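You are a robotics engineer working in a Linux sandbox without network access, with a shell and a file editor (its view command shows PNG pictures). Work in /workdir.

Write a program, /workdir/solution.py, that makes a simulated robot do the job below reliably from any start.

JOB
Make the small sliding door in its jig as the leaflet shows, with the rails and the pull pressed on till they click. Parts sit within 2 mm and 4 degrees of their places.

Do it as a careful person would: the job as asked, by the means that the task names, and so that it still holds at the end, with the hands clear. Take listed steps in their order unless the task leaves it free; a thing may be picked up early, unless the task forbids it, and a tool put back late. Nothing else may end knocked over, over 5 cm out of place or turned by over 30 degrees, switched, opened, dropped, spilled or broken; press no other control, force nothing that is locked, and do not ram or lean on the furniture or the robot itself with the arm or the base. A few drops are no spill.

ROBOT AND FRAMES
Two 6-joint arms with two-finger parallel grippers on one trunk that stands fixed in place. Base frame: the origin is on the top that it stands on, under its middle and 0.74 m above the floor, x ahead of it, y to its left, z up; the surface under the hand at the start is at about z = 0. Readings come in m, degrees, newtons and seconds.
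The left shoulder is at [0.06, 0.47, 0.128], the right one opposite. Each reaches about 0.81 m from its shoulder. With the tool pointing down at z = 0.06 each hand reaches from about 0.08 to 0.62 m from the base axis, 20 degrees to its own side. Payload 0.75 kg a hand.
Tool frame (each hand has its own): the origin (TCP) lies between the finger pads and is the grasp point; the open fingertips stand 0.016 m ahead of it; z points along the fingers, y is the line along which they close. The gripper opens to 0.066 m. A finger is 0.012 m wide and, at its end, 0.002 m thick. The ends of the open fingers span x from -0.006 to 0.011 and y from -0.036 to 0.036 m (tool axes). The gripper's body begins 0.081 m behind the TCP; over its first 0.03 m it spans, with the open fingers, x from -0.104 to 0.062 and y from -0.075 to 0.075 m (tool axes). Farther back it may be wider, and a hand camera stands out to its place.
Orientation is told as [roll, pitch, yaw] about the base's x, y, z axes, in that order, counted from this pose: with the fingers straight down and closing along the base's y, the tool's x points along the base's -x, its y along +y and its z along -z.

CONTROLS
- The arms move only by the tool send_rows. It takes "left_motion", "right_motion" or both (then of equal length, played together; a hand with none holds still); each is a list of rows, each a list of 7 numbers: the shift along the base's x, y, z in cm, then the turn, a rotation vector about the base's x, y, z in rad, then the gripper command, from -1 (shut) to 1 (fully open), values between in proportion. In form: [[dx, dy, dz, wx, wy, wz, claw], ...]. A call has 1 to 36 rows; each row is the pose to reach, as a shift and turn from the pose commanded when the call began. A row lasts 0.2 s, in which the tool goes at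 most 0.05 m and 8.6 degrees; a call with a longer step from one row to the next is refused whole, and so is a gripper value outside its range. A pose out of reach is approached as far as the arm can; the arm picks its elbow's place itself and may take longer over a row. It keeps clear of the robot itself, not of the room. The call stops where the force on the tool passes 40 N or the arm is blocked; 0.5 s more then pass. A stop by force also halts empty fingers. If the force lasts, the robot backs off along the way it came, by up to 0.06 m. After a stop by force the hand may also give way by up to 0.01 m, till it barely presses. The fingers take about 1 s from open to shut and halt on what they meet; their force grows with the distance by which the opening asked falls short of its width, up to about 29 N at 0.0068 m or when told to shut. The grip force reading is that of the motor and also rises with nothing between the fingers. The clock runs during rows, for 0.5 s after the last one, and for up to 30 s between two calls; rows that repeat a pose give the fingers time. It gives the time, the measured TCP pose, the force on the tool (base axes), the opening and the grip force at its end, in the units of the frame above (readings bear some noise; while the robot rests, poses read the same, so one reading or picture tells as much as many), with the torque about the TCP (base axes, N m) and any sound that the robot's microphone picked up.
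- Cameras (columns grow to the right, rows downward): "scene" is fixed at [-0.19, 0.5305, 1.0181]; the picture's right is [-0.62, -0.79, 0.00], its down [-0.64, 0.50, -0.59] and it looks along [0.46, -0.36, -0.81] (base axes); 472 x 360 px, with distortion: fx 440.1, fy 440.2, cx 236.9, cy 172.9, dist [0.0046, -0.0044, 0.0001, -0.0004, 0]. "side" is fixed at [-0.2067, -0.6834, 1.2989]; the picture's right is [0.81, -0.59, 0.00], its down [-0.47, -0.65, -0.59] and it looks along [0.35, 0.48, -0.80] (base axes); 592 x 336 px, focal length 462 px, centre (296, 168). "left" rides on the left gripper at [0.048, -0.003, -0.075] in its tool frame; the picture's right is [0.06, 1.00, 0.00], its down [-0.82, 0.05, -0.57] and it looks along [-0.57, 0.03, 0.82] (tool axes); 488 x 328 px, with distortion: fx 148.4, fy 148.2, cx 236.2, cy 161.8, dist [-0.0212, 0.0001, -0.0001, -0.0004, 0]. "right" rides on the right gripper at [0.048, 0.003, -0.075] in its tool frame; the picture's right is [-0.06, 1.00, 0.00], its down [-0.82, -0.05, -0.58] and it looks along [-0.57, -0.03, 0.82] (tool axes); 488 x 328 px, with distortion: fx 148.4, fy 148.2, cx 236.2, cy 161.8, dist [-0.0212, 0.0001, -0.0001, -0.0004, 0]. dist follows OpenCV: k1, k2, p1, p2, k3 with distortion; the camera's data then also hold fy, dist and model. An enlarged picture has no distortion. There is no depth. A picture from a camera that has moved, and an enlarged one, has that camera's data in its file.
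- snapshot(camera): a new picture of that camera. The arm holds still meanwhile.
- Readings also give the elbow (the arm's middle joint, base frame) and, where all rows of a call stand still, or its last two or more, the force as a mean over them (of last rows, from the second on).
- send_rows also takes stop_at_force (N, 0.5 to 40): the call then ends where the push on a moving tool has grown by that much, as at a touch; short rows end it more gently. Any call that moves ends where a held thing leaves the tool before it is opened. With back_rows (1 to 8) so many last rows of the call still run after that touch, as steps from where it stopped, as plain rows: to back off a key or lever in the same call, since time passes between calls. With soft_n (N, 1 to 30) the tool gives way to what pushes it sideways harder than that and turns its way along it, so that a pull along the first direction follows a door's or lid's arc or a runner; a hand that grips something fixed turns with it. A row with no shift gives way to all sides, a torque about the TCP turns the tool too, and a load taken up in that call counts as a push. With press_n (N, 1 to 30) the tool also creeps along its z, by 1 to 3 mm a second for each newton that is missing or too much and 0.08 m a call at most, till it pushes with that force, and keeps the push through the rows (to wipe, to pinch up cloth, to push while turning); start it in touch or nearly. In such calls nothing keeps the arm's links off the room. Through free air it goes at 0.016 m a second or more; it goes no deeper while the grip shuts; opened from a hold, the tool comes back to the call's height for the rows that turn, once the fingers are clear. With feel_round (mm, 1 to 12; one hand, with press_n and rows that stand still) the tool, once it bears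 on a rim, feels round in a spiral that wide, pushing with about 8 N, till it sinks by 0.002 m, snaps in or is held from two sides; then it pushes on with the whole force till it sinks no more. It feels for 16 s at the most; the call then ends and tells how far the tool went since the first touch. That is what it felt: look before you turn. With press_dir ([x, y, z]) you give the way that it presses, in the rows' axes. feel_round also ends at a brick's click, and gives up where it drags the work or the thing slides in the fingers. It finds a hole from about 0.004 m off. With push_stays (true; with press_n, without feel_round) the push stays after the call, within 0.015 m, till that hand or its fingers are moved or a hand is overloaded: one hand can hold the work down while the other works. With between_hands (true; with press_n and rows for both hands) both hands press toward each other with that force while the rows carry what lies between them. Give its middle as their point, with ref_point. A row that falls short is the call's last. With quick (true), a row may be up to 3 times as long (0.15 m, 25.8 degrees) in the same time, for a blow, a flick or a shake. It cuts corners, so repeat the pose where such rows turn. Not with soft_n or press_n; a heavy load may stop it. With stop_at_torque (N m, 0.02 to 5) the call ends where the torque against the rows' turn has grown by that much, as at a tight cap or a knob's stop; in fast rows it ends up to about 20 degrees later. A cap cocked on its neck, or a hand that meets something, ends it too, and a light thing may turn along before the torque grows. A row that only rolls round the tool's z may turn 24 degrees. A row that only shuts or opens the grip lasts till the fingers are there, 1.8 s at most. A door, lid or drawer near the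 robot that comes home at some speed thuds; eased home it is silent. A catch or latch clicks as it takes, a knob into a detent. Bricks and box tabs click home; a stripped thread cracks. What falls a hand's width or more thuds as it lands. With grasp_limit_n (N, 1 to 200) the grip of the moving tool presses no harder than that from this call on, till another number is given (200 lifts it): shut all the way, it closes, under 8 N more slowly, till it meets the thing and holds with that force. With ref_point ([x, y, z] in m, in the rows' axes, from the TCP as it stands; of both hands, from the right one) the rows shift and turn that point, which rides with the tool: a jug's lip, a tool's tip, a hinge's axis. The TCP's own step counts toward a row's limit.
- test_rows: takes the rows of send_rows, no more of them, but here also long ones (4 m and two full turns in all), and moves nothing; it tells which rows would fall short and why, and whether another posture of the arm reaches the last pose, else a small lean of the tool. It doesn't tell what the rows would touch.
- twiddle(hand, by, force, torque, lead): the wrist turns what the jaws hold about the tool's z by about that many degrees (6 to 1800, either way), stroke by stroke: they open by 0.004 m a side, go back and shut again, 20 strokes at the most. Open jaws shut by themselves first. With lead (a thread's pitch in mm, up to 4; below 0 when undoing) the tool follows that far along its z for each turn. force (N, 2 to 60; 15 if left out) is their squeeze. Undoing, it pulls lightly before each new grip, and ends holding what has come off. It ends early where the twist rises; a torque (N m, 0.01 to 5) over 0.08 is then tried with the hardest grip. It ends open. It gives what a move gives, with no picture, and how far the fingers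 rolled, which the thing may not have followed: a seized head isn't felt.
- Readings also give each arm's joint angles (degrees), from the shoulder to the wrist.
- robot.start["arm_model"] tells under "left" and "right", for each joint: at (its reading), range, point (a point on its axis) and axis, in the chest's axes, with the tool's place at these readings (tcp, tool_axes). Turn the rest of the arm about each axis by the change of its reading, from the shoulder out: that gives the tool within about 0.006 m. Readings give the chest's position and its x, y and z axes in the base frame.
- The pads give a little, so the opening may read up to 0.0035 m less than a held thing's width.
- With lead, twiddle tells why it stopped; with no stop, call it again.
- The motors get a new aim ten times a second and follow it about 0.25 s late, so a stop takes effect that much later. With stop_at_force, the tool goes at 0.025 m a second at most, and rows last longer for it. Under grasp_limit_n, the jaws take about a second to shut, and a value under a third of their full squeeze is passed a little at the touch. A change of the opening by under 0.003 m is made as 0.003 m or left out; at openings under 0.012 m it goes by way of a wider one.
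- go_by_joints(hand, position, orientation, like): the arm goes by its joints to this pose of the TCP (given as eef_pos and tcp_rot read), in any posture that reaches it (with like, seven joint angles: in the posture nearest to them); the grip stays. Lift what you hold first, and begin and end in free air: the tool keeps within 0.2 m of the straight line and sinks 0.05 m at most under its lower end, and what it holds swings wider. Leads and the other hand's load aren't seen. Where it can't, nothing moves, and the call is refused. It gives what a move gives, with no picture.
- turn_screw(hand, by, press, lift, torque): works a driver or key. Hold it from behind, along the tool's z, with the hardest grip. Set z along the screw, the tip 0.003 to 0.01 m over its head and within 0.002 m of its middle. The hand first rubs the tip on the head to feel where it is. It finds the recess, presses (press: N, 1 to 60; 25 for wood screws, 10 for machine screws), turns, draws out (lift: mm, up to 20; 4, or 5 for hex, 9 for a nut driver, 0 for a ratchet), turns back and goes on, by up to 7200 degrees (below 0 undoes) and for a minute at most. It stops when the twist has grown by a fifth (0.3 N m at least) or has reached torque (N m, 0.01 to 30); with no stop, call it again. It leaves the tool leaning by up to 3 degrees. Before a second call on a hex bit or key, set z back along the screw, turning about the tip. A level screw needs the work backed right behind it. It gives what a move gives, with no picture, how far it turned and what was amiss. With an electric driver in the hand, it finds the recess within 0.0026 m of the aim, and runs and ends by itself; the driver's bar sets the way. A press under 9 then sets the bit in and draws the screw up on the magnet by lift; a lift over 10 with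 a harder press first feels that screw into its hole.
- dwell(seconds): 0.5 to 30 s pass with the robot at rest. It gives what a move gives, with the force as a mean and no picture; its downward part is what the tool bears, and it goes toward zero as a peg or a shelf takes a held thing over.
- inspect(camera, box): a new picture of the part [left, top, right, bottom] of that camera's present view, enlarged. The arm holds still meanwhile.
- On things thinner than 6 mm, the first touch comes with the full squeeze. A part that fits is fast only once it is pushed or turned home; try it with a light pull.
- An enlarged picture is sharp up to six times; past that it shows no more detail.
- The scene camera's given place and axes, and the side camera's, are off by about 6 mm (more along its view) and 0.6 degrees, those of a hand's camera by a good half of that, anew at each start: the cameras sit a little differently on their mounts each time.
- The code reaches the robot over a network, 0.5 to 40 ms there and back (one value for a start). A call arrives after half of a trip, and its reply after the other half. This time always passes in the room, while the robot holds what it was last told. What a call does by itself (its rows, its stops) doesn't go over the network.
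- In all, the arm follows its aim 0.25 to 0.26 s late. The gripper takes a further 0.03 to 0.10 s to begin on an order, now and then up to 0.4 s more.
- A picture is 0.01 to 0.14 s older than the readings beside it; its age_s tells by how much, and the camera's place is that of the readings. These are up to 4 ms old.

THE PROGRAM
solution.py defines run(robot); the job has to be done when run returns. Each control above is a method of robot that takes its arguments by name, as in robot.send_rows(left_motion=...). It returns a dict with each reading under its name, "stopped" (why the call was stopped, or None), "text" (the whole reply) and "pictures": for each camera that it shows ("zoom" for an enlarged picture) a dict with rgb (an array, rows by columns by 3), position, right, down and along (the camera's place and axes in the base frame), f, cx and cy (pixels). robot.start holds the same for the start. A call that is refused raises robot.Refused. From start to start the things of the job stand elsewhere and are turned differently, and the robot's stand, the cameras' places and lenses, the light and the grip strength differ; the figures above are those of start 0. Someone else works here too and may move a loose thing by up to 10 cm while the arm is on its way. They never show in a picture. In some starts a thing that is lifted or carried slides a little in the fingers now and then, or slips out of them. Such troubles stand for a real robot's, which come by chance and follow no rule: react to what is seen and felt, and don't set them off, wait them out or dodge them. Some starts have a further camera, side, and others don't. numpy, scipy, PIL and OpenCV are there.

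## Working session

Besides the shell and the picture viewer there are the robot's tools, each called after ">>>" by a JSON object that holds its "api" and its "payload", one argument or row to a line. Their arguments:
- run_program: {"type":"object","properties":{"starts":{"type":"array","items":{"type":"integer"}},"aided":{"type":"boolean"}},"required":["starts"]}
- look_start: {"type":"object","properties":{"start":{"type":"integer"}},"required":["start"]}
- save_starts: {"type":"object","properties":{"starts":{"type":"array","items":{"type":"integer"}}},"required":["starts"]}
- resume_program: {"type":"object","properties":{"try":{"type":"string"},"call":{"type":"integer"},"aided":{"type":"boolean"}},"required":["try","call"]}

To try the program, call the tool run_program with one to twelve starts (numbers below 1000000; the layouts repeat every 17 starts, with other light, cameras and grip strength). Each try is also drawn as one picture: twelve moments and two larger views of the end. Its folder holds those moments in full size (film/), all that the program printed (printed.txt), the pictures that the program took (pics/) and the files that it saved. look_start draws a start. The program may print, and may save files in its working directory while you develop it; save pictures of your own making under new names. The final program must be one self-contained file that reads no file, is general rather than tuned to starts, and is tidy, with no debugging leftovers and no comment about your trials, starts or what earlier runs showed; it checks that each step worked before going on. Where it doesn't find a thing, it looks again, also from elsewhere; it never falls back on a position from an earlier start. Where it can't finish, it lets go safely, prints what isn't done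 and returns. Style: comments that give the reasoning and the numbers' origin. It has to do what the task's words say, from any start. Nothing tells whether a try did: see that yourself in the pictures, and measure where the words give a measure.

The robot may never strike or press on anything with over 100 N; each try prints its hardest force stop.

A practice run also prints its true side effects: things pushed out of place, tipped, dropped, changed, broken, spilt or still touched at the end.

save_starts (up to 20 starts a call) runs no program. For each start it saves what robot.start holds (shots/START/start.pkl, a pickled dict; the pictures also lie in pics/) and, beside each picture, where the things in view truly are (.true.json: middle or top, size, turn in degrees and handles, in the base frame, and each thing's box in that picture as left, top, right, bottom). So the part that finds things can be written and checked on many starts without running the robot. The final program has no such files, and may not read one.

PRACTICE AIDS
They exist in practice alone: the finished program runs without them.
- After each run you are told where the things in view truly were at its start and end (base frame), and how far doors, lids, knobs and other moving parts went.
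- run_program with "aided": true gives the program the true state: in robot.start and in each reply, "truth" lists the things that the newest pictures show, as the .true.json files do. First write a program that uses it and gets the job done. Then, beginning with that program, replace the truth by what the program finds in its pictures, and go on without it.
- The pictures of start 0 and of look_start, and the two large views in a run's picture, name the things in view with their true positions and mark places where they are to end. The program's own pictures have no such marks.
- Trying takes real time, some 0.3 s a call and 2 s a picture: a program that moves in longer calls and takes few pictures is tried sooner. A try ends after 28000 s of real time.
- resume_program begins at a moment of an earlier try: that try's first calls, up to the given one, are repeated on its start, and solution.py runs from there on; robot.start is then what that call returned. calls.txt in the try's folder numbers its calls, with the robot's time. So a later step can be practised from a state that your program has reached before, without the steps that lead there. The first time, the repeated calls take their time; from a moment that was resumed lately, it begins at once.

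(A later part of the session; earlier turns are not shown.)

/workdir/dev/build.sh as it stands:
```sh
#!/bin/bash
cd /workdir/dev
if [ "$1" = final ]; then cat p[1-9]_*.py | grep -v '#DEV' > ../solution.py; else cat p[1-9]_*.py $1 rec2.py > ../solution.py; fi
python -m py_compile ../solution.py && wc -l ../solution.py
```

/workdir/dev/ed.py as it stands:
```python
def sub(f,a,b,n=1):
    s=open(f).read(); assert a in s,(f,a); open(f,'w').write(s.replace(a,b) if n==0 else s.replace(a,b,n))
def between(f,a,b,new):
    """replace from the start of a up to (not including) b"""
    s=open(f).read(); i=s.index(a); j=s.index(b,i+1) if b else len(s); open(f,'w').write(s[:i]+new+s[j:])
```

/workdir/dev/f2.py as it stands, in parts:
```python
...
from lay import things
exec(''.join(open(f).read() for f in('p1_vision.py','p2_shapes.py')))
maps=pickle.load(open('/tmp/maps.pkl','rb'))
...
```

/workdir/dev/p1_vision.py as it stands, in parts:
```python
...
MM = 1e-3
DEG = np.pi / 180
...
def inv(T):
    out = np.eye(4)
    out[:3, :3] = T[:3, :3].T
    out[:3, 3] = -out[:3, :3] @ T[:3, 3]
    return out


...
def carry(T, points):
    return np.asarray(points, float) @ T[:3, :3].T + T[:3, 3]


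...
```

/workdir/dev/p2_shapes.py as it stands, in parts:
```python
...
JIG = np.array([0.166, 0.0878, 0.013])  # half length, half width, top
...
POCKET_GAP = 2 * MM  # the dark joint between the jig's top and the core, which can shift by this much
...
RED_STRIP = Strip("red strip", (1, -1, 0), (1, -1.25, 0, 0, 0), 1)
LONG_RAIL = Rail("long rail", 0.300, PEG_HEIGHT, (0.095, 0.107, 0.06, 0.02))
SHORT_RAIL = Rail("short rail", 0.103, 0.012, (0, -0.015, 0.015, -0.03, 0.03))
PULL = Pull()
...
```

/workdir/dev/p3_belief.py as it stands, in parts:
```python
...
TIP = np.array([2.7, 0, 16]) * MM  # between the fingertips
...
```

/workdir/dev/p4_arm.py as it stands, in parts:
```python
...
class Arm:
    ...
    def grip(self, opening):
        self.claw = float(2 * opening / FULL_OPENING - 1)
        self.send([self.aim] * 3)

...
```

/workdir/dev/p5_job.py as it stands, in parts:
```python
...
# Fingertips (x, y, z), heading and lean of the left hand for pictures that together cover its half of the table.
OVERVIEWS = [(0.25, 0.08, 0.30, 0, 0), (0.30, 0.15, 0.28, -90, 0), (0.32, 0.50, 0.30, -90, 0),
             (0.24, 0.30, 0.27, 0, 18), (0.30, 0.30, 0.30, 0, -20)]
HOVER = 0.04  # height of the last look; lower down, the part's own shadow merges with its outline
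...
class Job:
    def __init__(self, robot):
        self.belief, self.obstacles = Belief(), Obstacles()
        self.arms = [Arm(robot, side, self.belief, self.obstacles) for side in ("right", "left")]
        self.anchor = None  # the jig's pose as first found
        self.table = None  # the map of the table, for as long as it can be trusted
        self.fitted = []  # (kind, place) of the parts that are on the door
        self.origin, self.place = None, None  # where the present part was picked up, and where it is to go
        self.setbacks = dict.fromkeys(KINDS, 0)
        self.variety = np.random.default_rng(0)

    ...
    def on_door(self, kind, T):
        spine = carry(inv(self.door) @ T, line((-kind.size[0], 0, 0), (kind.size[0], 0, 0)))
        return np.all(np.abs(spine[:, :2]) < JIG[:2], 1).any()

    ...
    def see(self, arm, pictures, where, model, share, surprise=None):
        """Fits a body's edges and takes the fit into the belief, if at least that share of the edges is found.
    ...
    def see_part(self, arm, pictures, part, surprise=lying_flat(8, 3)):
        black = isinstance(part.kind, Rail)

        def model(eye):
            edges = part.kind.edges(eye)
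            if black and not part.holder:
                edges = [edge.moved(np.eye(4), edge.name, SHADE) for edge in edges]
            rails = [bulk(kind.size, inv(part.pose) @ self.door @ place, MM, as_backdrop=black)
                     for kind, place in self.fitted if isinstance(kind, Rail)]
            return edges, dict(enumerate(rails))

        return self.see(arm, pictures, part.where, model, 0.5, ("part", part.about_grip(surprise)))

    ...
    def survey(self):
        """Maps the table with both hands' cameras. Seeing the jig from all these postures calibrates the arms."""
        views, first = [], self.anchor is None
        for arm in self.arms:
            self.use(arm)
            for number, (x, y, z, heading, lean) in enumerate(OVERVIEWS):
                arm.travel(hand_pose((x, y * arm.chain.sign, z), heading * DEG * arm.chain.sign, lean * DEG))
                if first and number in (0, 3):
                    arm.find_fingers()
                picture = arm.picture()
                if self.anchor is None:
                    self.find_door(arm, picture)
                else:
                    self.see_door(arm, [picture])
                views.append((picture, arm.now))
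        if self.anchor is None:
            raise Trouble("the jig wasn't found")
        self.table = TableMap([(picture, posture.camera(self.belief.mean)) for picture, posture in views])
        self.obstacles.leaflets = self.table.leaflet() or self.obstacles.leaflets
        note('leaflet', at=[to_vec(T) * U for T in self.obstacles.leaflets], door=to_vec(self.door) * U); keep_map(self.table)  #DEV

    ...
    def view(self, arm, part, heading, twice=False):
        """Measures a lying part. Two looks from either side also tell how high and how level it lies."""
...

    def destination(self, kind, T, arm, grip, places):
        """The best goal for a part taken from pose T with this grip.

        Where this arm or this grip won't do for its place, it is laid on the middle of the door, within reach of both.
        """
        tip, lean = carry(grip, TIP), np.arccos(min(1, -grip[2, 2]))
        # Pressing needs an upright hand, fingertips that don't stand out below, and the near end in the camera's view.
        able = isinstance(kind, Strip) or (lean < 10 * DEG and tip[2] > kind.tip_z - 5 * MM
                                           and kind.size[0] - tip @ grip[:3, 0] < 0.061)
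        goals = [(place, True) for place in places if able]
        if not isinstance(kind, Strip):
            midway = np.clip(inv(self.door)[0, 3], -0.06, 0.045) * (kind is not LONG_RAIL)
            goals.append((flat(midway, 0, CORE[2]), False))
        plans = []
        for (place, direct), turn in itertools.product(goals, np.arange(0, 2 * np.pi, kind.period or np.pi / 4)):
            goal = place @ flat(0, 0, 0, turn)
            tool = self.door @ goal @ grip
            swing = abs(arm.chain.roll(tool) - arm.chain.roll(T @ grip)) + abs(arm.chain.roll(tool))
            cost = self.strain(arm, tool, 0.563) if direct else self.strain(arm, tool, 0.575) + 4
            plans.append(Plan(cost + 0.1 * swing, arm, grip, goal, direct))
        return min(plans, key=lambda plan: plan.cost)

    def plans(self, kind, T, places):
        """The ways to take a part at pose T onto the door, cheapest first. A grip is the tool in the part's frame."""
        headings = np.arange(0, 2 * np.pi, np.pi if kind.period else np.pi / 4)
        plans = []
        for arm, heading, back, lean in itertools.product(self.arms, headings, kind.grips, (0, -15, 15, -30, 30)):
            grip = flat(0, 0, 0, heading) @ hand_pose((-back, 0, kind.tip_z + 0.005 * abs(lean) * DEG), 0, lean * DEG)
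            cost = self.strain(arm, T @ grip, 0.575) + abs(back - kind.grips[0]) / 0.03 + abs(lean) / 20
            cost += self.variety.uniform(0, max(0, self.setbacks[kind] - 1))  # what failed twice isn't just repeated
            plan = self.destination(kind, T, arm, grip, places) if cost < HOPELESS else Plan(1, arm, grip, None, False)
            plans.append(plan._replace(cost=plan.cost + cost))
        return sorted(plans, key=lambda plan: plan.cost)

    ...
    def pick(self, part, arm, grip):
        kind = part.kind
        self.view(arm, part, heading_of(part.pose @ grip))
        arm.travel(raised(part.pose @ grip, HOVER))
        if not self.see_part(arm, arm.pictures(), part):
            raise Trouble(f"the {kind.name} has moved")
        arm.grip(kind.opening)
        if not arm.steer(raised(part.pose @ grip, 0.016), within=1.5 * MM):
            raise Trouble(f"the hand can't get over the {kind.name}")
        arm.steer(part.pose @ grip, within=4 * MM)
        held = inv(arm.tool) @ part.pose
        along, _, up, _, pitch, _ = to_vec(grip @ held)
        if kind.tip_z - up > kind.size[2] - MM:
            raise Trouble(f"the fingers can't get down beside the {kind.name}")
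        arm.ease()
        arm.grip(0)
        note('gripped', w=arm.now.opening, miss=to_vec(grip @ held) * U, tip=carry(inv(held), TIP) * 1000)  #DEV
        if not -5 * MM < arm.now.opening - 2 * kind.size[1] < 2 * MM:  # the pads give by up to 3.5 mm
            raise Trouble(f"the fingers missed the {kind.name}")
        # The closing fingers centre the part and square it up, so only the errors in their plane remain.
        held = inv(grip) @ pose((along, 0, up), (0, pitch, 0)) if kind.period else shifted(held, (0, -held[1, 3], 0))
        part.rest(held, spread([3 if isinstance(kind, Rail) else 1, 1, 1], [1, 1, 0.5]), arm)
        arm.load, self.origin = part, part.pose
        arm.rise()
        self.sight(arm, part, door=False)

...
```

View /tmp/m1.png

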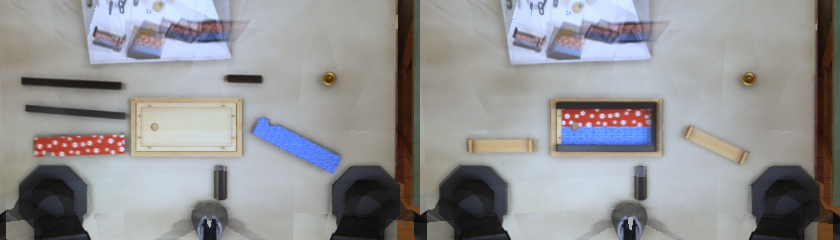

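View /tmp/m0.png

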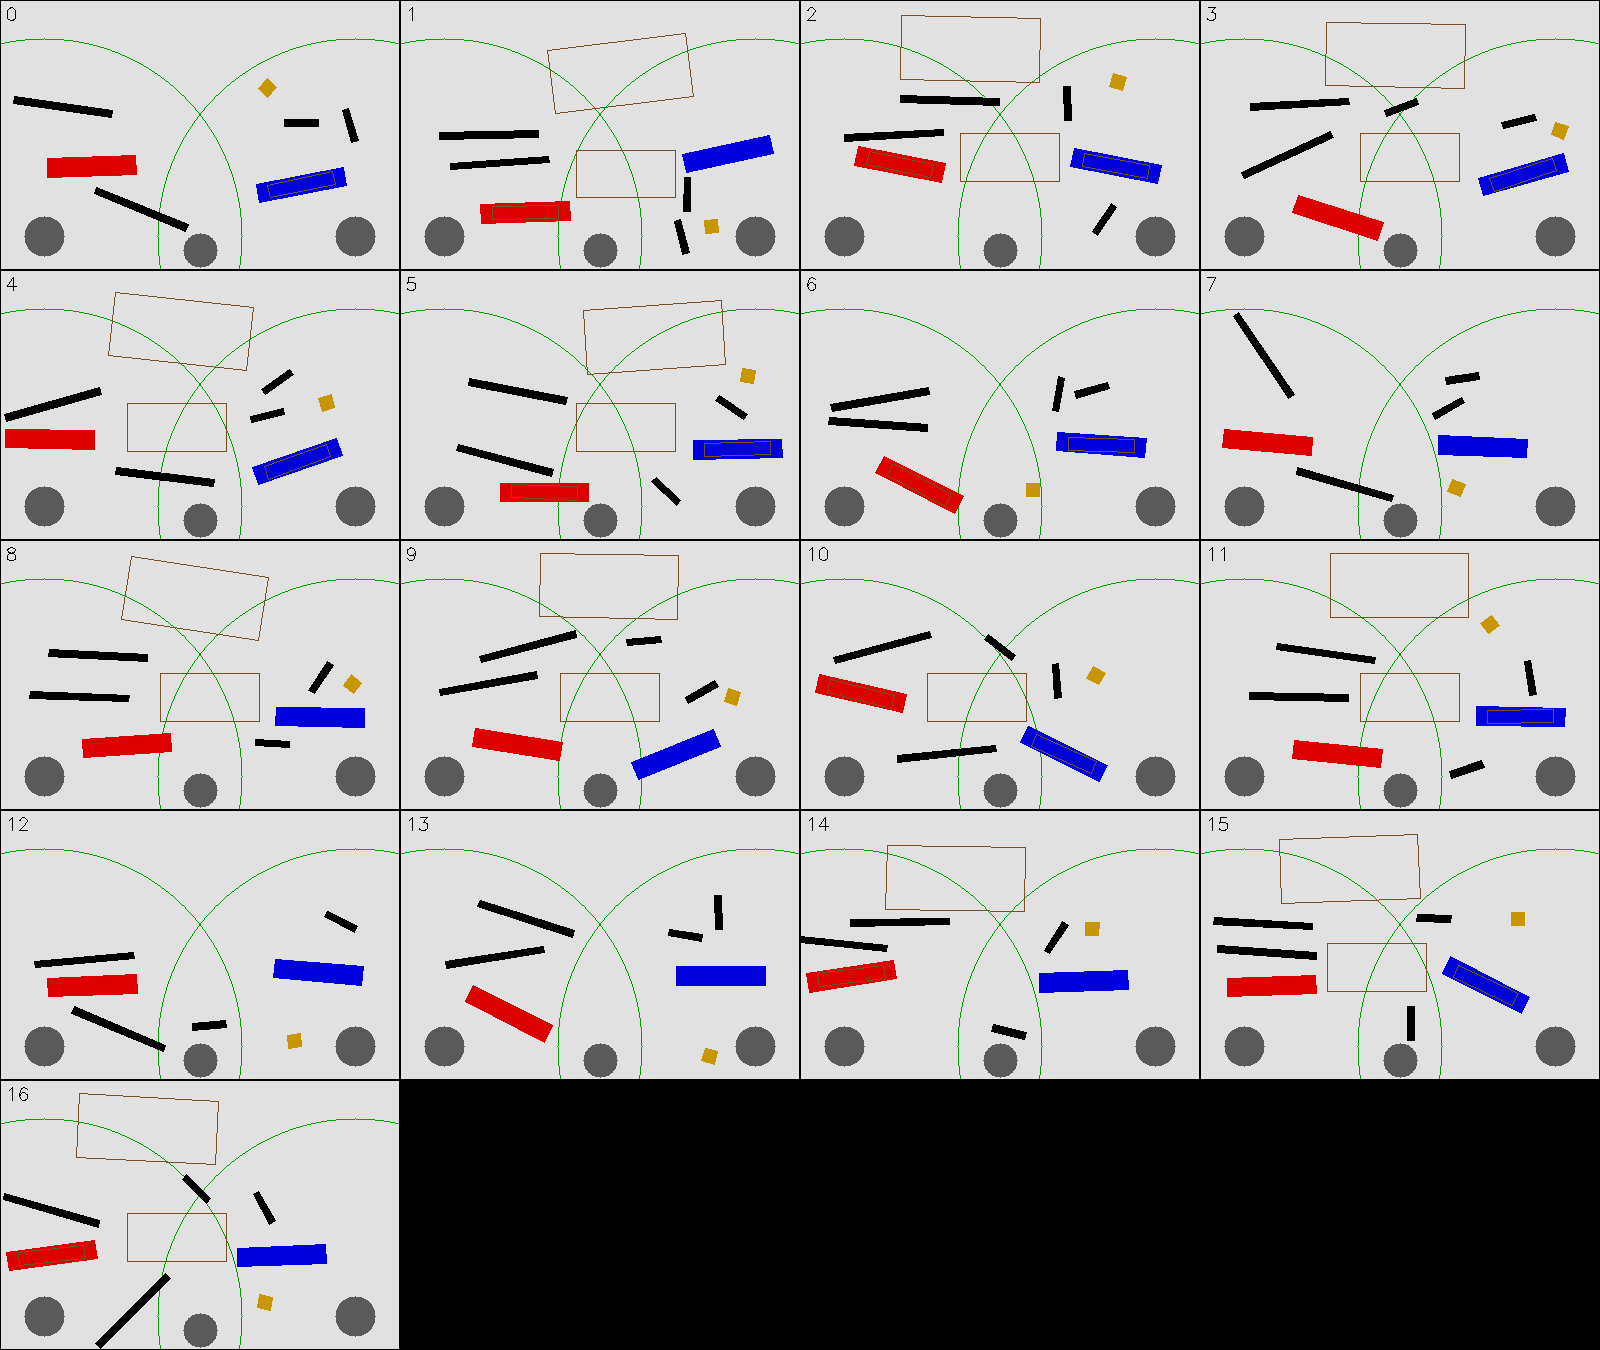

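```bash
cd /workdir/dev; python - <<'E'
from ed import *
f='p5_job.py'
sub(f,'''OVERVIEWS = [(0.25, 0.08, 0.30, 0, 0), (0.30, 0.15, 0.28, -90, 0), (0.32, 0.50, 0.30, -90, 0),
             (0.24, 0.30, 0.27, 0, 18), (0.30, 0.30, 0.30, 0, -20)]''','''OVERVIEWS = [(0.25, 0.08, 0.30, 0, 0), (0.24, 0.08, 0.22, 0, 18), (0.30, 0.15, 0.28, -90, 0),
             (0.32, 0.50, 0.30, -90, 0), (0.24, 0.30, 0.27, 0, 18), (0.30, 0.30, 0.30, 0, -20)]''')
sub(f,'''            for number, (x, y, z, heading, lean) in enumerate(OVERVIEWS):
''','''            for number, overview in enumerate(OVERVIEWS):
                # Later surveys look from a little elsewhere, so that gloss and the hand's shadow fall differently.
                x, y, z, heading, lean = overview + self.variety.uniform(-1, 1, 5) * (0.02, 0.03, 0, 15, 0) * (not first)
''')
sub(f,"number in (0, 3)","number in (0, 4)")
sub(f,'''return self.see(arm, pictures, part.where, model, 0.5, ("part"''','''return self.see(arm, pictures, part.where, model, share, ("part"''')
sub(f,'''        black = isinstance(part.kind, Rail)
''','''        black = isinstance(part.kind, Rail)
        share = 0.4 if part.kind is RED_STRIP else 0.5  # its white dots break up its outline
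''')
sub(f,'''    def destination(self''','''    def finger_room(self, kind, T, grip):
        """The opening for a grip: narrowed, till 4 mm a side are left, if a finger would come down on the jig."""
        opening = kind.opening
        while opening > 2 * kind.size[1] + 9 * MM and not self.on_door(kind, T):
            backs = TIP + np.array([(-1, -1, 0), (-1, 1, 0), (1, -1, 0), (1, 1, 0)]) * (0.008, opening / 2 + 0.008, 0)
            if not np.all(np.abs(carry(inv(self.door) @ T @ grip, backs)[:, :2]) < JIG[:2] + POCKET_GAP, 1).any():
                break
            opening -= 2 * MM
        return opening

    def destination(self''')
sub(f,'''        # Pressing needs an upright hand, fingertips that don't stand out below, and the near end in the camera's view.
        able = isinstance(kind, Strip) or (lean < 10 * DEG and tip[2] > kind.tip_z - 5 * MM
                                           and kind.size[0] - tip @ grip[:3, 0] < 0.061)
''','''        # Pressing needs an upright hand, fingertips that don't stand out below and have room beside the other rails,
        # and the near end in the camera's view.
        able = isinstance(kind, Strip) or (lean < 10 * DEG and tip[2] > kind.tip_z - 5 * MM
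                                           and (kind is PULL or kind.size[0] - abs(tip[0]) > 0.02)
                                           and kind.size[0] - tip @ grip[:3, 0] < 0.061)
''')
sub(f,'''            cost += self.variety.uniform''','''            cost += (kind.opening - self.finger_room(kind, T, grip)) / (2 * MM)
            cost += 4 * sum(np.linalg.norm(carry(T @ grip, TIP) - spot) < 0.02 for spot in self.blocked)
            cost += self.variety.uniform''')
sub(f,'''        if kind.tip_z - up > kind.size[2] - MM:
''','''        if kind.tip_z - up > kind.size[2] - MM:
            self.blocked.append(carry(part.pose @ grip, TIP))
''')
sub(f,"arm.grip(kind.opening)","arm.grip(self.finger_room(kind, part.pose, grip))")
sub(f,'''        self.setbacks = dict''','''        self.blocked = []  # where something was in the fingertips' way
        self.setbacks = dict''')
sub('p2_shapes.py',"0.012, (0, -0.015, 0.015, -0.03, 0.03))","0.012, (0, -0.015, 0.015, -0.03, 0.03, -0.042, 0.042))")
E
bash build.sh; cat /workdir/S; cat /workdir/L
```

```text
1633 ../solution.py
#!/usr/bin/env python
"""S RUNNO : one line per start, and the setbacks"""
import sys,glob,re
for d in sorted(glob.glob(f'/workdir/runs/{sys.argv[1]}_*'),key=lambda d:int(d.split('start')[1])):
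    n=int(d.split('start')[1]);p=[l for l in open(d+'/printed.txt').read().split('\n') if l]
    try: L=open(d+'/log.txt').read().split('\n')
    except OSError: L=[]
    print(n,f'(L{n%17})',open(d+'/calls.txt').read().split('\n')[-2][:16],'picks',sum(' gripped ' in l for l in L),'felt',sum(' felt ' in l for l in L),'settle',sum(' settle ' in l for l in L),'|',p[-1][:80] if p else '')
    for l in ([l for l in L if 'TROUBLE' in l or ('TEXT' in l and 'stopped' in l and 'first touch' not in l) or 'REFUSED' in l] if L else p[:-1])[:7]: print('    ',l[:130])
#!/bin/bash
# L run [pattern-to-drop]; N=max lines, W=width, K=keep pattern
grep -Ev "${2:- steer | fit .*good=True| seen | test | sink | align | held }" /workdir/runs/${1/_/_start}/log.txt | grep -v 'TEXT text=stops so far: [0-9]*, the hardest at [0-9]* N$' | grep -E "${K:-.}" | sed 's/ t[0-9]* / /' | cut -c1-${W:-170} | head -${N:-45}
```

```bash
cd /workdir/dev; grep -n "finger_room\|blocked\|COLD" p*.py | cut -c1-160; bash build.sh; ls ../runs | tail -2
```

```text
p5_job.py:69:        self.blocked = []  # where something was in the fingertips' way
p5_job.py:272:    def finger_room(self, kind, T, grip):
p5_job.py:313:            cost += (kind.opening - self.finger_room(kind, T, grip)) / (2 * MM)
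p5_job.py:314:            cost += 4 * sum(np.linalg.norm(carry(T @ grip, TIP) - spot) < 0.02 for spot in self.blocked)
p5_job.py:328:        arm.grip(self.finger_room(kind, part.pose, grip))
p5_job.py:335:            self.blocked.append(carry(part.pose @ grip, TIP))
1633 ../solution.py
019_start54
019_start56
```

>>> {"api": "run_program", "payload": {
  "starts": [69,66,60,72,63,57,58,59,61,62,64,65],
  "aided": true
}}

```text
start 69: the program ran to its end; ended at 794 s after 930 calls; force stops 0; side effects: none; picture: runs/020_start69/film.png
truly, at the start (base frame, m): red blossom strip middle [0.114, 0.226, 0.018], turned -88.0 degrees; blue wave strip middle [0.291, -0.388, 0.018], turned -78.0 degrees; long black rail middle [0.264, 0.304, 0.006], turned -86.0 degrees; short black rail middle [0.039, -0.248, 0.006], turned 104.0 degrees; long black rail middle [0.348, 0.336, 0.006], turned 91.0 degrees; short black rail middle [0.169, -0.264, 0.006], turned 89.0 degrees; brass pull middle [0.071, -0.337, 0.007], turned 95.0 degrees; strip rest middle [0.114, 0.226, 0.008], turned -89.0 degrees; door leaflet middle [0.535, -0.062, 0.133], turned -83.0 degrees
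truly, at the end (base frame, m): red blossom strip middle [0.259, -0.081, 0.016], turned -90.0 degrees; blue wave strip middle [0.202, -0.081, 0.016], turned -90.0 degrees; long black rail middle [0.292, -0.081, 0.024], turned -90.0 degrees; short black rail middle [0.23, -0.221, 0.024], turned 90.0 degrees; long black rail middle [0.168, -0.081, 0.024], turned 90.0 degrees; short black rail middle [0.23, 0.059, 0.024], turned 90.0 degrees; brass pull middle [0.23, 0.014, 0.015], turned 96.0 degrees; strip rest middle [0.291, -0.389, 0.008], turned -76.0 degrees; strip rest middle [0.114, 0.226, 0.008], turned -89.0 degrees
Setback: no blue strip was found within reach.
The door is assembled.

start 66: the program ran to its end; ended at 719 s after 855 calls; force stops 0; side effects: none; picture: runs/020_start66/film.png
truly, at the start (base frame, m): red blossom strip middle [0.224, 0.388, 0.018], turned -88.0 degrees; blue wave strip middle [0.227, -0.26, 0.018], turned -117.0 degrees; long black rail middle [0.413, 0.414, 0.006], turned 87.0 degrees; short black rail middle [0.429, -0.103, 0.006], turned -1.0 degrees; long black rail middle [0.326, 0.403, 0.006], turned -94.0 degrees; short black rail middle [0.112, -0.034, 0.006], turned 90.0 degrees; brass pull middle [0.427, -0.358, 0.007], turned -89.0 degrees; strip rest middle [0.227, -0.26, 0.008], turned -115.0 degrees; strip rest middle [0.224, 0.388, 0.008], turned -89.0 degrees; door leaflet middle [0.579, 0.152, 0.133], turned -88.0 degrees
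truly, at the end (base frame, m): red blossom strip middle [0.308, 0.069, 0.016], turned -90.0 degrees; blue wave strip middle [0.251, 0.069, 0.016], turned -90.0 degrees; long black rail middle [0.218, 0.069, 0.024], turned 90.0 degrees; short black rail middle [0.28, 0.209, 0.024], turned 90.0 degrees; long black rail middle [0.342, 0.069, 0.024], turned -90.0 degrees; short black rail middle [0.28, -0.071, 0.024], turned 90.0 degrees; brass pull middle [0.28, 0.164, 0.015], turned -54.0 degrees; strip rest middle [0.224, 0.388, 0.008], turned -89.0 degrees; strip rest middle [0.227, -0.26, 0.008], turned -115.0 degrees
The door is assembled.

start 60: the program ran to its end; ended at 971 s after 1125 calls; force stops 0; side effects: none; picture: runs/020_start60/film.png
truly, at the start (base frame, m): red blossom strip middle [0.137, 0.25, 0.018], turned -99.0 degrees; blue wave strip middle [0.108, -0.23, 0.018], turned -68.0 degrees; long black rail middle [0.434, 0.218, 0.006], turned 105.0 degrees; short black rail middle [0.452, -0.133, 0.006], turned 5.0 degrees; long black rail middle [0.322, 0.338, 0.006], turned -80.0 degrees; short black rail middle [0.298, -0.308, 0.006], turned 30.0 degrees; brass pull middle [0.283, -0.401, 0.007], turned 72.0 degrees; sliding door core middle [0.281, -0.03, 0.015], turned -90.0 degrees; strip rest middle [0.108, -0.23, 0.008], turned -67.0 degrees; door leaflet middle [0.618, -0.027, 0.133], turned -91.0 degrees
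truly, at the end (base frame, m): red blossom strip middle [0.308, -0.029, 0.016], turned -90.0 degrees; blue wave strip middle [0.251, -0.029, 0.016], turned -90.0 degrees; long black rail middle [0.342, -0.029, 0.024], turned 90.0 degrees; short black rail middle [0.28, 0.111, 0.024], turned 90.0 degrees; long black rail middle [0.218, -0.029, 0.024], turned -90.0 degrees; short black rail middle [0.28, -0.169, 0.024], turned 90.0 degrees; brass pull middle [0.28, 0.066, 0.015], turned 148.0 degrees; strip rest middle [0.137, 0.25, 0.008], turned -101.0 degrees; strip rest middle [0.108, -0.23, 0.008], turned -67.0 degrees
Setback: the red strip can't be brought over its place.
Setback: the red strip slipped out of the fingers.
The door is assembled.

start 72: the program ran to its end; ended at 736 s after 872 calls; force stops 0; side effects: none; picture: runs/020_start72/film.png
truly, at the start (base frame, m): red blossom strip middle [0.245, 0.454, 0.018], turned -91.0 degrees; blue wave strip middle [0.177, -0.295, 0.018], turned -71.0 degrees; long black rail middle [0.35, 0.445, 0.006], turned -74.0 degrees; short black rail middle [0.317, -0.205, 0.006], turned -166.0 degrees; long black rail middle [0.131, 0.106, 0.006], turned 83.0 degrees; short black rail middle [0.419, -0.235, 0.006], turned 36.0 degrees; brass pull middle [0.355, -0.384, 0.007], turned 107.0 degrees; strip rest middle [0.245, 0.454, 0.008], turned -92.0 degrees; strip rest middle [0.177, -0.295, 0.008], turned -70.0 degrees; sliding door core middle [0.281, 0.07, 0.015], turned -90.0 degrees; door leaflet middle [0.571, 0.057, 0.133], turned -96.0 degrees
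truly, at the end (base frame, m): red blossom strip middle [0.308, 0.071, 0.016], turned -90.0 degrees; blue wave strip middle [0.251, 0.071, 0.016], turned -90.0 degrees; long black rail middle [0.342, 0.071, 0.024], turned -90.0 degrees; short black rail middle [0.28, 0.211, 0.024], turned -90.0 degrees; long black rail middle [0.218, 0.071, 0.024], turned 90.0 degrees; short black rail middle [0.28, -0.069, 0.024], turned 90.0 degrees; brass pull middle [0.28, 0.166, 0.015], turned 143.0 degrees; strip rest middle [0.245, 0.454, 0.008], turned -92.0 degrees; strip rest middle [0.177, -0.295, 0.008], turned -70.0 degrees
The door is assembled.

start 63: the program ran to its end; ended at 709 s after 810 calls; force stops 0; side effects: none; picture: runs/020_start63/film.png
truly, at the start (base frame, m): red blossom strip middle [0.225, 0.326, 0.018], turned -88.0 degrees; blue wave strip middle [0.266, -0.359, 0.018], turned -95.0 degrees; long black rail middle [0.303, 0.35, 0.006], turned -85.0 degrees; short black rail middle [0.104, -0.028, 0.006], turned -175.0 degrees; long black rail middle [0.093, 0.246, 0.006], turned -113.0 degrees; short black rail middle [0.419, -0.428, 0.006], turned -27.0 degrees; brass pull middle [0.058, -0.286, 0.007], turned 7.0 degrees; strip rest middle [0.266, -0.359, 0.008], turned -94.0 degrees
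truly, at the end (base frame, m): red blossom strip middle [0.309, -0.029, 0.016], turned -90.0 degrees; blue wave strip middle [0.252, -0.029, 0.016], turned -90.0 degrees; long black rail middle [0.218, -0.029, 0.024], turned -90.0 degrees; short black rail middle [0.28, 0.111, 0.024], turned -90.0 degrees; long black rail middle [0.342, -0.029, 0.024], turned 90.0 degrees; short black rail middle [0.28, -0.169, 0.024], turned 90.0 degrees; brass pull middle [0.28, 0.066, 0.015], turned -27.0 degrees; strip rest middle [0.266, -0.359, 0.008], turned -94.0 degrees; strip rest middle [0.225, 0.326, 0.008], turned -90.0 degrees
The door is assembled.

start 57: the program ran to its end; ended at 781 s after 921 calls; force stops 0; side effects: none; picture: runs/020_start57/film.png
truly, at the start (base frame, m): red blossom strip middle [0.107, 0.244, 0.018], turned -117.0 degrees; blue wave strip middle [0.228, -0.307, 0.018], turned -94.0 degrees; long black rail middle [0.289, 0.369, 0.006], turned -94.0 degrees; short black rail middle [0.381, -0.177, 0.006], turned -100.0 degrees; long black rail middle [0.365, 0.363, 0.006], turned -80.0 degrees; short black rail middle [0.393, -0.279, 0.006], turned -164.0 degrees; brass pull middle [0.091, -0.1, 0.007], turned 177.0 degrees; strip rest middle [0.228, -0.307, 0.008], turned -92.0 degrees; strip rest middle [0.107, 0.244, 0.008], turned -118.0 degrees
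truly, at the end (base frame, m): red blossom strip middle [0.309, 0.021, 0.016], turned -90.0 degrees; blue wave strip middle [0.252, 0.021, 0.016], turned -90.0 degrees; long black rail middle [0.219, 0.02, 0.024], turned -90.0 degrees; short black rail middle [0.281, -0.119, 0.024], turned -90.0 degrees; long black rail middle [0.343, 0.021, 0.024], turned -90.0 degrees; short black rail middle [0.28, 0.161, 0.024], turned -90.0 degrees; brass pull middle [0.28, 0.116, 0.015], turned -117.0 degrees; strip rest middle [0.228, -0.307, 0.008], turned -92.0 degrees; strip rest middle [0.107, 0.244, 0.008], turned -118.0 degrees
Setback: the pull has moved.
The door is assembled.

start 58: the program ran to its end; ended at 723 s after 888 calls; force stops 0; side effects: none; picture: runs/020_start58/film.png
truly, at the start (base frame, m): red blossom strip middle [0.235, 0.401, 0.018], turned -95.0 degrees; blue wave strip middle [0.222, -0.251, 0.018], turned -92.0 degrees; long black rail middle [0.107, 0.168, 0.006], turned 74.0 degrees; short black rail middle [0.339, -0.147, 0.006], turned -151.0 degrees; long black rail middle [0.499, 0.413, 0.006], turned -146.0 degrees; short black rail middle [0.429, -0.189, 0.006], turned 9.0 degrees; brass pull middle [0.096, -0.171, 0.007], turned 68.0 degrees; sliding door core middle [0.281, 0.07, 0.015], turned -90.0 degrees
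truly, at the end (base frame, m): red blossom strip middle [0.309, 0.071, 0.016], turned -90.0 degrees; blue wave strip middle [0.252, 0.07, 0.016], turned -90.0 degrees; long black rail middle [0.218, 0.07, 0.024], turned 90.0 degrees; short black rail middle [0.281, -0.07, 0.024], turned -90.0 degrees; long black rail middle [0.342, 0.07, 0.024], turned 90.0 degrees; short black rail middle [0.28, 0.21, 0.024], turned 90.0 degrees; brass pull middle [0.28, 0.165, 0.015], turned 29.0 degrees; strip rest middle [0.235, 0.401, 0.008], turned -97.0 degrees; strip rest middle [0.222, -0.251, 0.008], turned -91.0 degrees
The door is assembled.

start 59: the program ran to its end; ended at 2152 s after 1798 calls; force stops 0; side effects: none; picture: runs/020_start59/film.png
truly, at the start (base frame, m): red blossom strip middle [0.135, 0.221, 0.018], turned -86.0 degrees; blue wave strip middle [0.221, -0.365, 0.018], turned -91.0 degrees; long black rail middle [0.283, 0.365, 0.006], turned -92.0 degrees; short black rail middle [0.141, -0.22, 0.006], turned -3.0 degrees; long black rail middle [0.407, 0.308, 0.006], turned -93.0 degrees; short black rail middle [0.34, -0.367, 0.006], turned -124.0 degrees; brass pull middle [0.321, -0.462, 0.007], turned -39.0 degrees; sliding door core middle [0.281, -0.03, 0.015], turned -90.0 degrees; door leaflet middle [0.58, 0.014, 0.133], turned -99.0 degrees
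truly, at the end (base frame, m): red blossom strip middle [0.309, -0.029, 0.016], turned -90.0 degrees; blue wave strip middle [0.252, -0.03, 0.016], turned -90.0 degrees; long black rail middle [0.219, -0.03, 0.024], turned -90.0 degrees; short black rail middle [0.28, 0.111, 0.024], turned 91.0 degrees; long black rail middle [0.343, -0.029, 0.024], turned -90.0 degrees; short black rail middle [0.281, -0.169, 0.024], turned -90.0 degrees; brass pull middle [0.28, 0.066, 0.015], turned 39.0 degrees; strip rest middle [0.221, -0.365, 0.008], turned -90.0 degrees; strip rest middle [0.135, 0.221, 0.008], turned -87.0 degrees
Setback: the red strip slipped out of the fingers.
Setback: the red strip slipped out of the fingers.
Setback: no blue strip was found within reach.
Setback: no blue strip was found within reach.
Setback: no red strip was found within reach.
Setback: no red strip was found within reach.
Setback: no blue strip was found within reach.
Setback: no blue strip was found within reach.
Setback: no blue strip was found within reach.
Setback: no red strip was found within reach.
Setback: no blue strip was found within reach.
Setback: no blue strip was found within reach.
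Setback: no red strip was found within reach.
Setback: no blue strip was found within reach.
Setback: no blue strip was found within reach.
Setback: no blue strip was found within reach.
Setback: no blue strip was found within reach.
Setback: no red strip was found within reach.
Setback: no blue strip was found within reach.
Setback: no blue strip was found within reach.
Setback: no blue strip was found within reach.
Setback: no blue strip was found within reach.
Setback: the short rail slipped out of the fingers.
The door is assembled.

start 61: the program ran to its end; ended at 751 s after 903 calls; force stops 0; side effects: none; picture: runs/020_start61/film.png
truly, at the start (base frame, m): red blossom strip middle [0.292, 0.421, 0.018], turned -103.0 degrees; blue wave strip middle [0.109, -0.194, 0.018], turned -116.0 degrees; long black rail middle [0.11, 0.161, 0.006], turned -84.0 degrees; short black rail middle [0.33, -0.172, 0.006], turned 94.0 degrees; long black rail middle [0.432, 0.356, 0.006], turned -75.0 degrees; short black rail middle [0.432, 0.001, 0.006], turned 142.0 degrees; brass pull middle [0.346, -0.291, 0.007], turned -121.0 degrees; strip rest middle [0.292, 0.421, 0.008], turned -104.0 degrees; door leaflet middle [0.619, 0.086, 0.133], turned -91.0 degrees; strip rest middle [0.109, -0.194, 0.008], turned -115.0 degrees
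truly, at the end (base frame, m): red blossom strip middle [0.308, 0.071, 0.016], turned -90.0 degrees; blue wave strip middle [0.251, 0.071, 0.016], turned -90.0 degrees; long black rail middle [0.218, 0.071, 0.024], turned -90.0 degrees; short black rail middle [0.28, -0.069, 0.024], turned 90.0 degrees; long black rail middle [0.342, 0.071, 0.024], turned -90.0 degrees; short black rail middle [0.28, 0.211, 0.024], turned -90.0 degrees; brass pull middle [0.28, 0.166, 0.015], turned -95.0 degrees; strip rest middle [0.292, 0.421, 0.008], turned -104.0 degrees; strip rest middle [0.109, -0.194, 0.008], turned -115.0 degrees
Setback: the long rail slipped out of the fingers.
The door is assembled.

start 62: the program ran to its end; ended at 685 s after 771 calls; force stops 0; side effects: none; picture: runs/020_start62/film.png
truly, at the start (base frame, m): red blossom strip middle [0.109, 0.189, 0.018], turned -96.0 degrees; blue wave strip middle [0.222, -0.366, 0.018], turned -91.0 degrees; long black rail middle [0.282, 0.307, 0.006], turned -91.0 degrees; short black rail middle [0.34, -0.395, 0.006], turned -81.0 degrees; long black rail middle [0.414, 0.223, 0.006], turned -98.0 degrees; short black rail middle [0.062, -0.203, 0.006], turned -161.0 degrees; brass pull middle [0.502, -0.273, 0.007], turned 37.0 degrees; sliding door core middle [0.281, -0.03, 0.015], turned -90.0 degrees; door leaflet middle [0.62, 0.001, 0.133], turned -90.0 degrees; strip rest middle [0.222, -0.366, 0.008], turned -89.0 degrees
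truly, at the end (base frame, m): red blossom strip middle [0.31, -0.031, 0.016], turned -90.0 degrees; blue wave strip middle [0.254, -0.031, 0.016], turned -90.0 degrees; long black rail middle [0.344, -0.031, 0.024], turned -90.0 degrees; short black rail middle [0.282, -0.171, 0.024], turned -90.0 degrees; long black rail middle [0.22, -0.031, 0.024], turned -90.0 degrees; short black rail middle [0.282, 0.109, 0.024], turned -90.0 degrees; brass pull middle [0.282, 0.064, 0.015], turned 126.0 degrees; strip rest middle [0.222, -0.366, 0.008], turned -89.0 degrees; strip rest middle [0.109, 0.189, 0.008], turned -98.0 degrees
Setback: the short rail has moved.
The door is assembled.

start 64: the program ran to its end; ended at 891 s after 1026 calls; force stops 0; side effects: none; picture: runs/020_start64/film.png
truly, at the start (base frame, m): red blossom strip middle [0.14, 0.276, 0.018], turned -117.0 degrees; blue wave strip middle [0.255, -0.367, 0.018], turned -90.0 degrees; long black rail middle [0.312, 0.318, 0.006], turned 99.0 degrees; short black rail middle [0.378, -0.259, 0.006], turned -9.0 degrees; long black rail middle [0.428, 0.224, 0.006], turned 72.0 degrees; short black rail middle [0.448, -0.36, 0.006], turned -88.0 degrees; brass pull middle [0.011, -0.332, 0.007], turned -16.0 degrees; sliding door core middle [0.281, -0.03, 0.015], turned -90.0 degrees; door leaflet middle [0.61, 0.02, 0.133], turned -89.0 degrees; strip rest middle [0.14, 0.276, 0.008], turned -118.0 degrees; strip rest middle [0.255, -0.367, 0.008], turned -89.0 degrees
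truly, at the end (base frame, m): red blossom strip middle [0.309, -0.03, 0.016], turned -90.0 degrees; blue wave strip middle [0.252, -0.03, 0.016], turned -90.0 degrees; long black rail middle [0.343, -0.031, 0.024], turned 90.0 degrees; short black rail middle [0.281, 0.109, 0.024], turned 90.0 degrees; long black rail middle [0.219, -0.031, 0.024], turned 90.0 degrees; short black rail middle [0.281, -0.171, 0.024], turned -90.0 degrees; brass pull middle [0.281, 0.064, 0.015], turned -108.0 degrees; strip rest middle [0.255, -0.367, 0.008], turned -89.0 degrees; strip rest middle [0.14, 0.276, 0.008], turned -118.0 degrees
Setback: the red strip slipped out of the fingers.
The door is assembled.

start 65: the program ran to its end; ended at 751 s after 879 calls; force stops 0; side effects: none; picture: runs/020_start65/film.png
truly, at the start (base frame, m): red blossom strip middle [0.254, 0.45, 0.018], turned -81.0 degrees; blue wave strip middle [0.238, -0.254, 0.018], turned -88.0 degrees; long black rail middle [0.417, 0.303, 0.006], turned -89.0 degrees; short black rail middle [0.371, -0.171, 0.006], turned -123.0 degrees; long black rail middle [0.353, 0.491, 0.006], turned -96.0 degrees; short black rail middle [0.085, -0.028, 0.006], turned -14.0 degrees; brass pull middle [0.397, -0.28, 0.007], turned 89.0 degrees; strip rest middle [0.254, 0.45, 0.008], turned -83.0 degrees; strip rest middle [0.238, -0.254, 0.008], turned -87.0 degrees; door leaflet middle [0.55, 0.134, 0.133], turned -91.0 degrees
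truly, at the end (base frame, m): red blossom strip middle [0.258, 0.071, 0.016], turned -90.0 degrees; blue wave strip middle [0.201, 0.07, 0.016], turned -90.0 degrees; long black rail middle [0.292, 0.07, 0.024], turned -90.0 degrees; short black rail middle [0.23, -0.07, 0.024], turned -90.0 degrees; long black rail middle [0.168, 0.07, 0.024], turned 90.0 degrees; short black rail middle [0.23, 0.21, 0.024], turned 90.0 degrees; brass pull middle [0.23, 0.165, 0.015], turned 120.0 degrees; strip rest middle [0.254, 0.45, 0.008], turned -83.0 degrees; strip rest middle [0.238, -0.254, 0.008], turned -87.0 degrees; door leaflet middle [0.55, 0.134, 0.133], turned -91.0 degrees
The door is assembled.
```

```bash
cd /workdir; mkdir -p dev/old/v4; cp dev/p[1-5]_*.py dev/old/v4/; ./S 020 | cut -c1-120 | grep -v '^   '; N=60 W=200 ./L 020_59 ' steer | fit .*good=True| test | sink | align | held | route | leaflet '
```

```text
57 (L6) 921 781.2 s send picks 8 felt 1 settle 3 | The door is assembled.
58 (L7) 888 723.4 s send picks 9 felt 0 settle 4 | The door is assembled.
59 (L8) 1798 2152.3 s se picks 10 felt 1 settle 10 | The door is assembled.
60 (L9) 1125 970.5 s sen picks 11 felt 1 settle 5 | The door is assembled.
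61 (L10) 903 750.5 s send picks 10 felt 0 settle 2 | The door is assembled.
62 (L11) 771 684.8 s send picks 8 felt 0 settle 2 | The door is assembled.
63 (L12) 810 709.1 s send picks 8 felt 1 settle 3 | The door is assembled.
64 (L13) 1026 890.8 s sen picks 10 felt 0 settle 4 | The door is assembled.
65 (L14) 879 750.6 s send picks 9 felt 0 settle 4 | The door is assembled.
66 (L15) 855 718.6 s send picks 9 felt 0 settle 2 | The door is assembled.
69 (L1) 930 794.1 s send picks 9 felt 0 settle 2 | The door is assembled.
72 (L4) 872 736.0 s send picks 9 felt 0 settle 3 | The door is assembled.
c30 p16 seen kind=blue strip at=[99.7 222.0 -372.0 90.0]
c35 p19 notch hues=-0.3331/0.5546
c36 p19 plan kind=blue strip cost=0.09628 arm=right at=[221.1 -366.2 16.0 -0.1 0.0 88.7] grip=[2.7 0.0 13.0 0.0 0.0 0.0] goal=[0.0 28.2 0.0] direct=True
c67 p25 gripped w=0.0551 miss=[0.4 -1.3 -0.2 -0.3 -0.3 -0.0] tip=[-0.4 1.4 -2.7]
c91 p31 hover d=[0.3 -0.3 3.4 -0.3 -0.5 0.1] T=blue:253,-31,28,-90,1
c94 p31 touch d=[-0.4 -0.2 -1.2 0.0 0.2 0.1] push=-0.5932 T=blue:252,-32,24,-90,1
c94 p31 down d=[-0.4 0.4 6.9 0.0 0.2 0.1] push=-0.5932 k=False T=blue:252,-32,24,-90,1
c105 p37 lies kind=blue strip at=[-1.9 28.4 15.2 -0.1 0.8 -0.1] T=blue:252,-32,18,-90,1
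c105 p37 settle off=[-2.0 0.5 3.3 -1.9 0.5 3.1 -2.0 -0.0 -0.7 -1.9 -0.0 -0.8]
c129 p38 drag went=[0.0 0.0 0.0] want=[-0.5 3.4 0.0] push=8.699
c130 p38 drag went=[0.0 0.1 0.0] want=[-0.5 3.4 0.0] push=5.761
c131 p38 drag went=[-0.2 1.7 -0.5] want=[-0.5 3.4 0.0] push=6.461
c132 p38 drag went=[-0.4 1.5 -2.1] want=[-0.5 3.4 0.0] push=6.2
c133 p38 drag went=[-0.1 2.5 -1.9] want=[-0.5 3.4 0.0] push=6.685
c134 p38 drag went=[0.1 2.9 -1.9] want=[-0.5 3.4 0.0] push=9.086
c135 p38 drag went=[0.8 4.3 -2.1] want=[-0.5 3.4 0.0] push=7.275
c149 p44 lies kind=blue strip at=[0.5 28.0 13.4 -0.2 0.1 -0.0] T=blue:253,-28,16,-90,0
c149 p44 settle off=[0.5 -0.2 -0.4 0.5 -0.2 -0.6 0.5 -0.3 -0.7 0.5 -0.3 -0.9]
c149 p44 DONE kind=blue strip T=blue:253,-28,16,-90,0
c149 p44 seen kind=red strip at=[82.2 132.0 228.0 93.0]
c155 p47 notch hues=0.1342/0.6055
c156 p47 plan kind=red strip cost=0.1908 arm=left at=[134.1 218.8 16.0 0.0 -0.0 94.6] grip=[-2.7 0.0 13.0 0.0 0.0 180.0] goal=[0.0 -28.2 0.0] direct=True
c184 p53 gripped w=0.0551 miss=[-0.5 0.2 -0.3 0.1 0.1 -0.2] tip=[0.5 -0.2 -2.7]
c189 p56 TROUBLE why=the red strip slipped out of the fingers T=red:217,98,24,-87,10
c211 p65 fit what=jig_at good=False share=0.5263/0.5263 d=[0.1 -0.3 0.3 -0.1 0.0 -0.1] found={jig:40/76}
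c213 p66 fit what=jig_at good=False share=0.4865/0.4865 d=[0.7 -0.7 -0.4 -0.1 -0.1 0.1] found={jig:18/37}
c217 p68 seen kind=blue strip at=[68.1 258.0 -30.0 87.0]
c225 p74 fit what=where good=False share=0/0.6349 d=[-0.5 5.9 -4.2 0.3 -0.4 3.3] found={end:38/51 notch:16/22 side:99/168}
c225 p74 lies kind=blue strip at=[0.3 28.2 13.8 0.3 -0.4 -0.0] T=red:217,98,24,-87,10
c225 p74 notch hues=-0.4762/0.3642
c225 p74 settle off=[0.3 0.1 -1.2 0.3 0.1 -0.9 0.3 -0.0 0.5 0.3 -0.0 0.8]
c225 p74 DONE kind=blue strip T=red:217,98,24,-87,10
c225 p74 seen kind=red strip at=[54.1 207.0 90.0 84.0]
c233 p80 fit what=where good=False share=0.1921/0.7686 d=[6.8 -7.9 4.2 -0.4 9.7 9.3] found={end:34/50 notch:11/22 side:151/183}
c233 p80 lies kind=red strip at=[126.6 64.4 22.2 0.2 9.7 3.1] T=red:217,98,24,-87,10
c233 p80 notch hues=0.1369/0.6123
c234 p80 plan kind=red strip cost=0.1679 arm=left at=[215.5 95.9 22.2 -7.5 7.8 93.1] grip=[-2.7 0.0 13.0 0.0 0.0 180.0] goal=[0.0 -28.2 0.0] direct=True
c263 p86 gripped w=0.0551 miss=[0.7 -1.2 0.5 -0.1 -0.0 0.3] tip=[-0.7 1.2 -3.5]
c268 p89 TROUBLE why=the red strip slipped out of the fingers T=red:271,19,20,-88,0
c296 p101 seen kind=blue strip at=[44.7 243.0 -30.0 96.0]
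c304 p107 fit what=where good=False share=0/0 d=[7.6 28.4 -1.5 0.2 0.2 -4.4] found={end:0/52 notch:0/23 side:0/182}
c304 p107 lies kind=blue strip at=[0.5 37.3 18.0 0.0 0.0 5.8] T=red:271,19,20,-88,0
c304 p107 TROUBLE why=no blue strip was found within reach T=red:271,19,20,-88,0
c332 p119 seen kind=blue strip at=[45.1 246.0 -33.0 96.0]
c340 p125 fit what=where good=False share=0/0 d=[10.9 31.0 -1.4 0.3 0.1 -4.5] found={end:0/55 notch:0/23 side:0/185}
c340 p125 lies kind=blue strip at=[-2.6 34.4 18.0 0.0 0.0 5.8] T=red:271,19,20,-88,0
c340 p125 TROUBLE why=no blue strip was found within reach T=red:271,19,20,-88,0
c364 p135 fit what=jig_at good=False share=0.5641/0.5641 d=[0.3 -0.3 0.1 -0.0 0.0 0.0] found={jig:22/39}
c368 p137 seen kind=blue strip at=[44.8 240.0 -33.0 99.0]
c377 p143 fit what=where good=False share=0/0.6606 d=[1.0 -12.1 -5.0 0.9 0.2 -8.8] found={end:38/49 notch:0/10 side:108/162}
c377 p143 lies kind=blue strip at=[0.4 28.6 13.0 0.9 0.2 0.0] T=red:271,19,20,-88,0
c377 p143 notch hues=-0.2322/0.5736
c377 p143 settle off=[0.5 0.4 -0.9 0.4 0.4 0.0 0.5 0.5 -1.9 0.4 0.5 -1.0]
c377 p143 DONE kind=blue strip T=red:271,19,20,-88,0
c377 p143 seen kind=red strip at=
c377 p143 TROUBLE why=no red strip was found within reach T=red:271,19,20,-88,0
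c400 p153 fit what=jig_at good=False share=0.5641/0.5641 d=[0.4 0.1 0.1 -0.0 0.0 -0.0] found={jig:22/39}
c404 p155 seen kind=blue strip at=[44.6 243.0 -30.0 96.0]
c412 p161 fit what=where good=False share=0/0.5798 d=[-1.1 -8.7 -4.4 0.3 -0.2 -5.8] found={end:31/50 notch:0/22 side:107/166}
c412 p161 lies kind=blue strip at=[0.3 28.6 13.6 0.3 -0.1 0.0] T=red:271,19,20,-88,0
```

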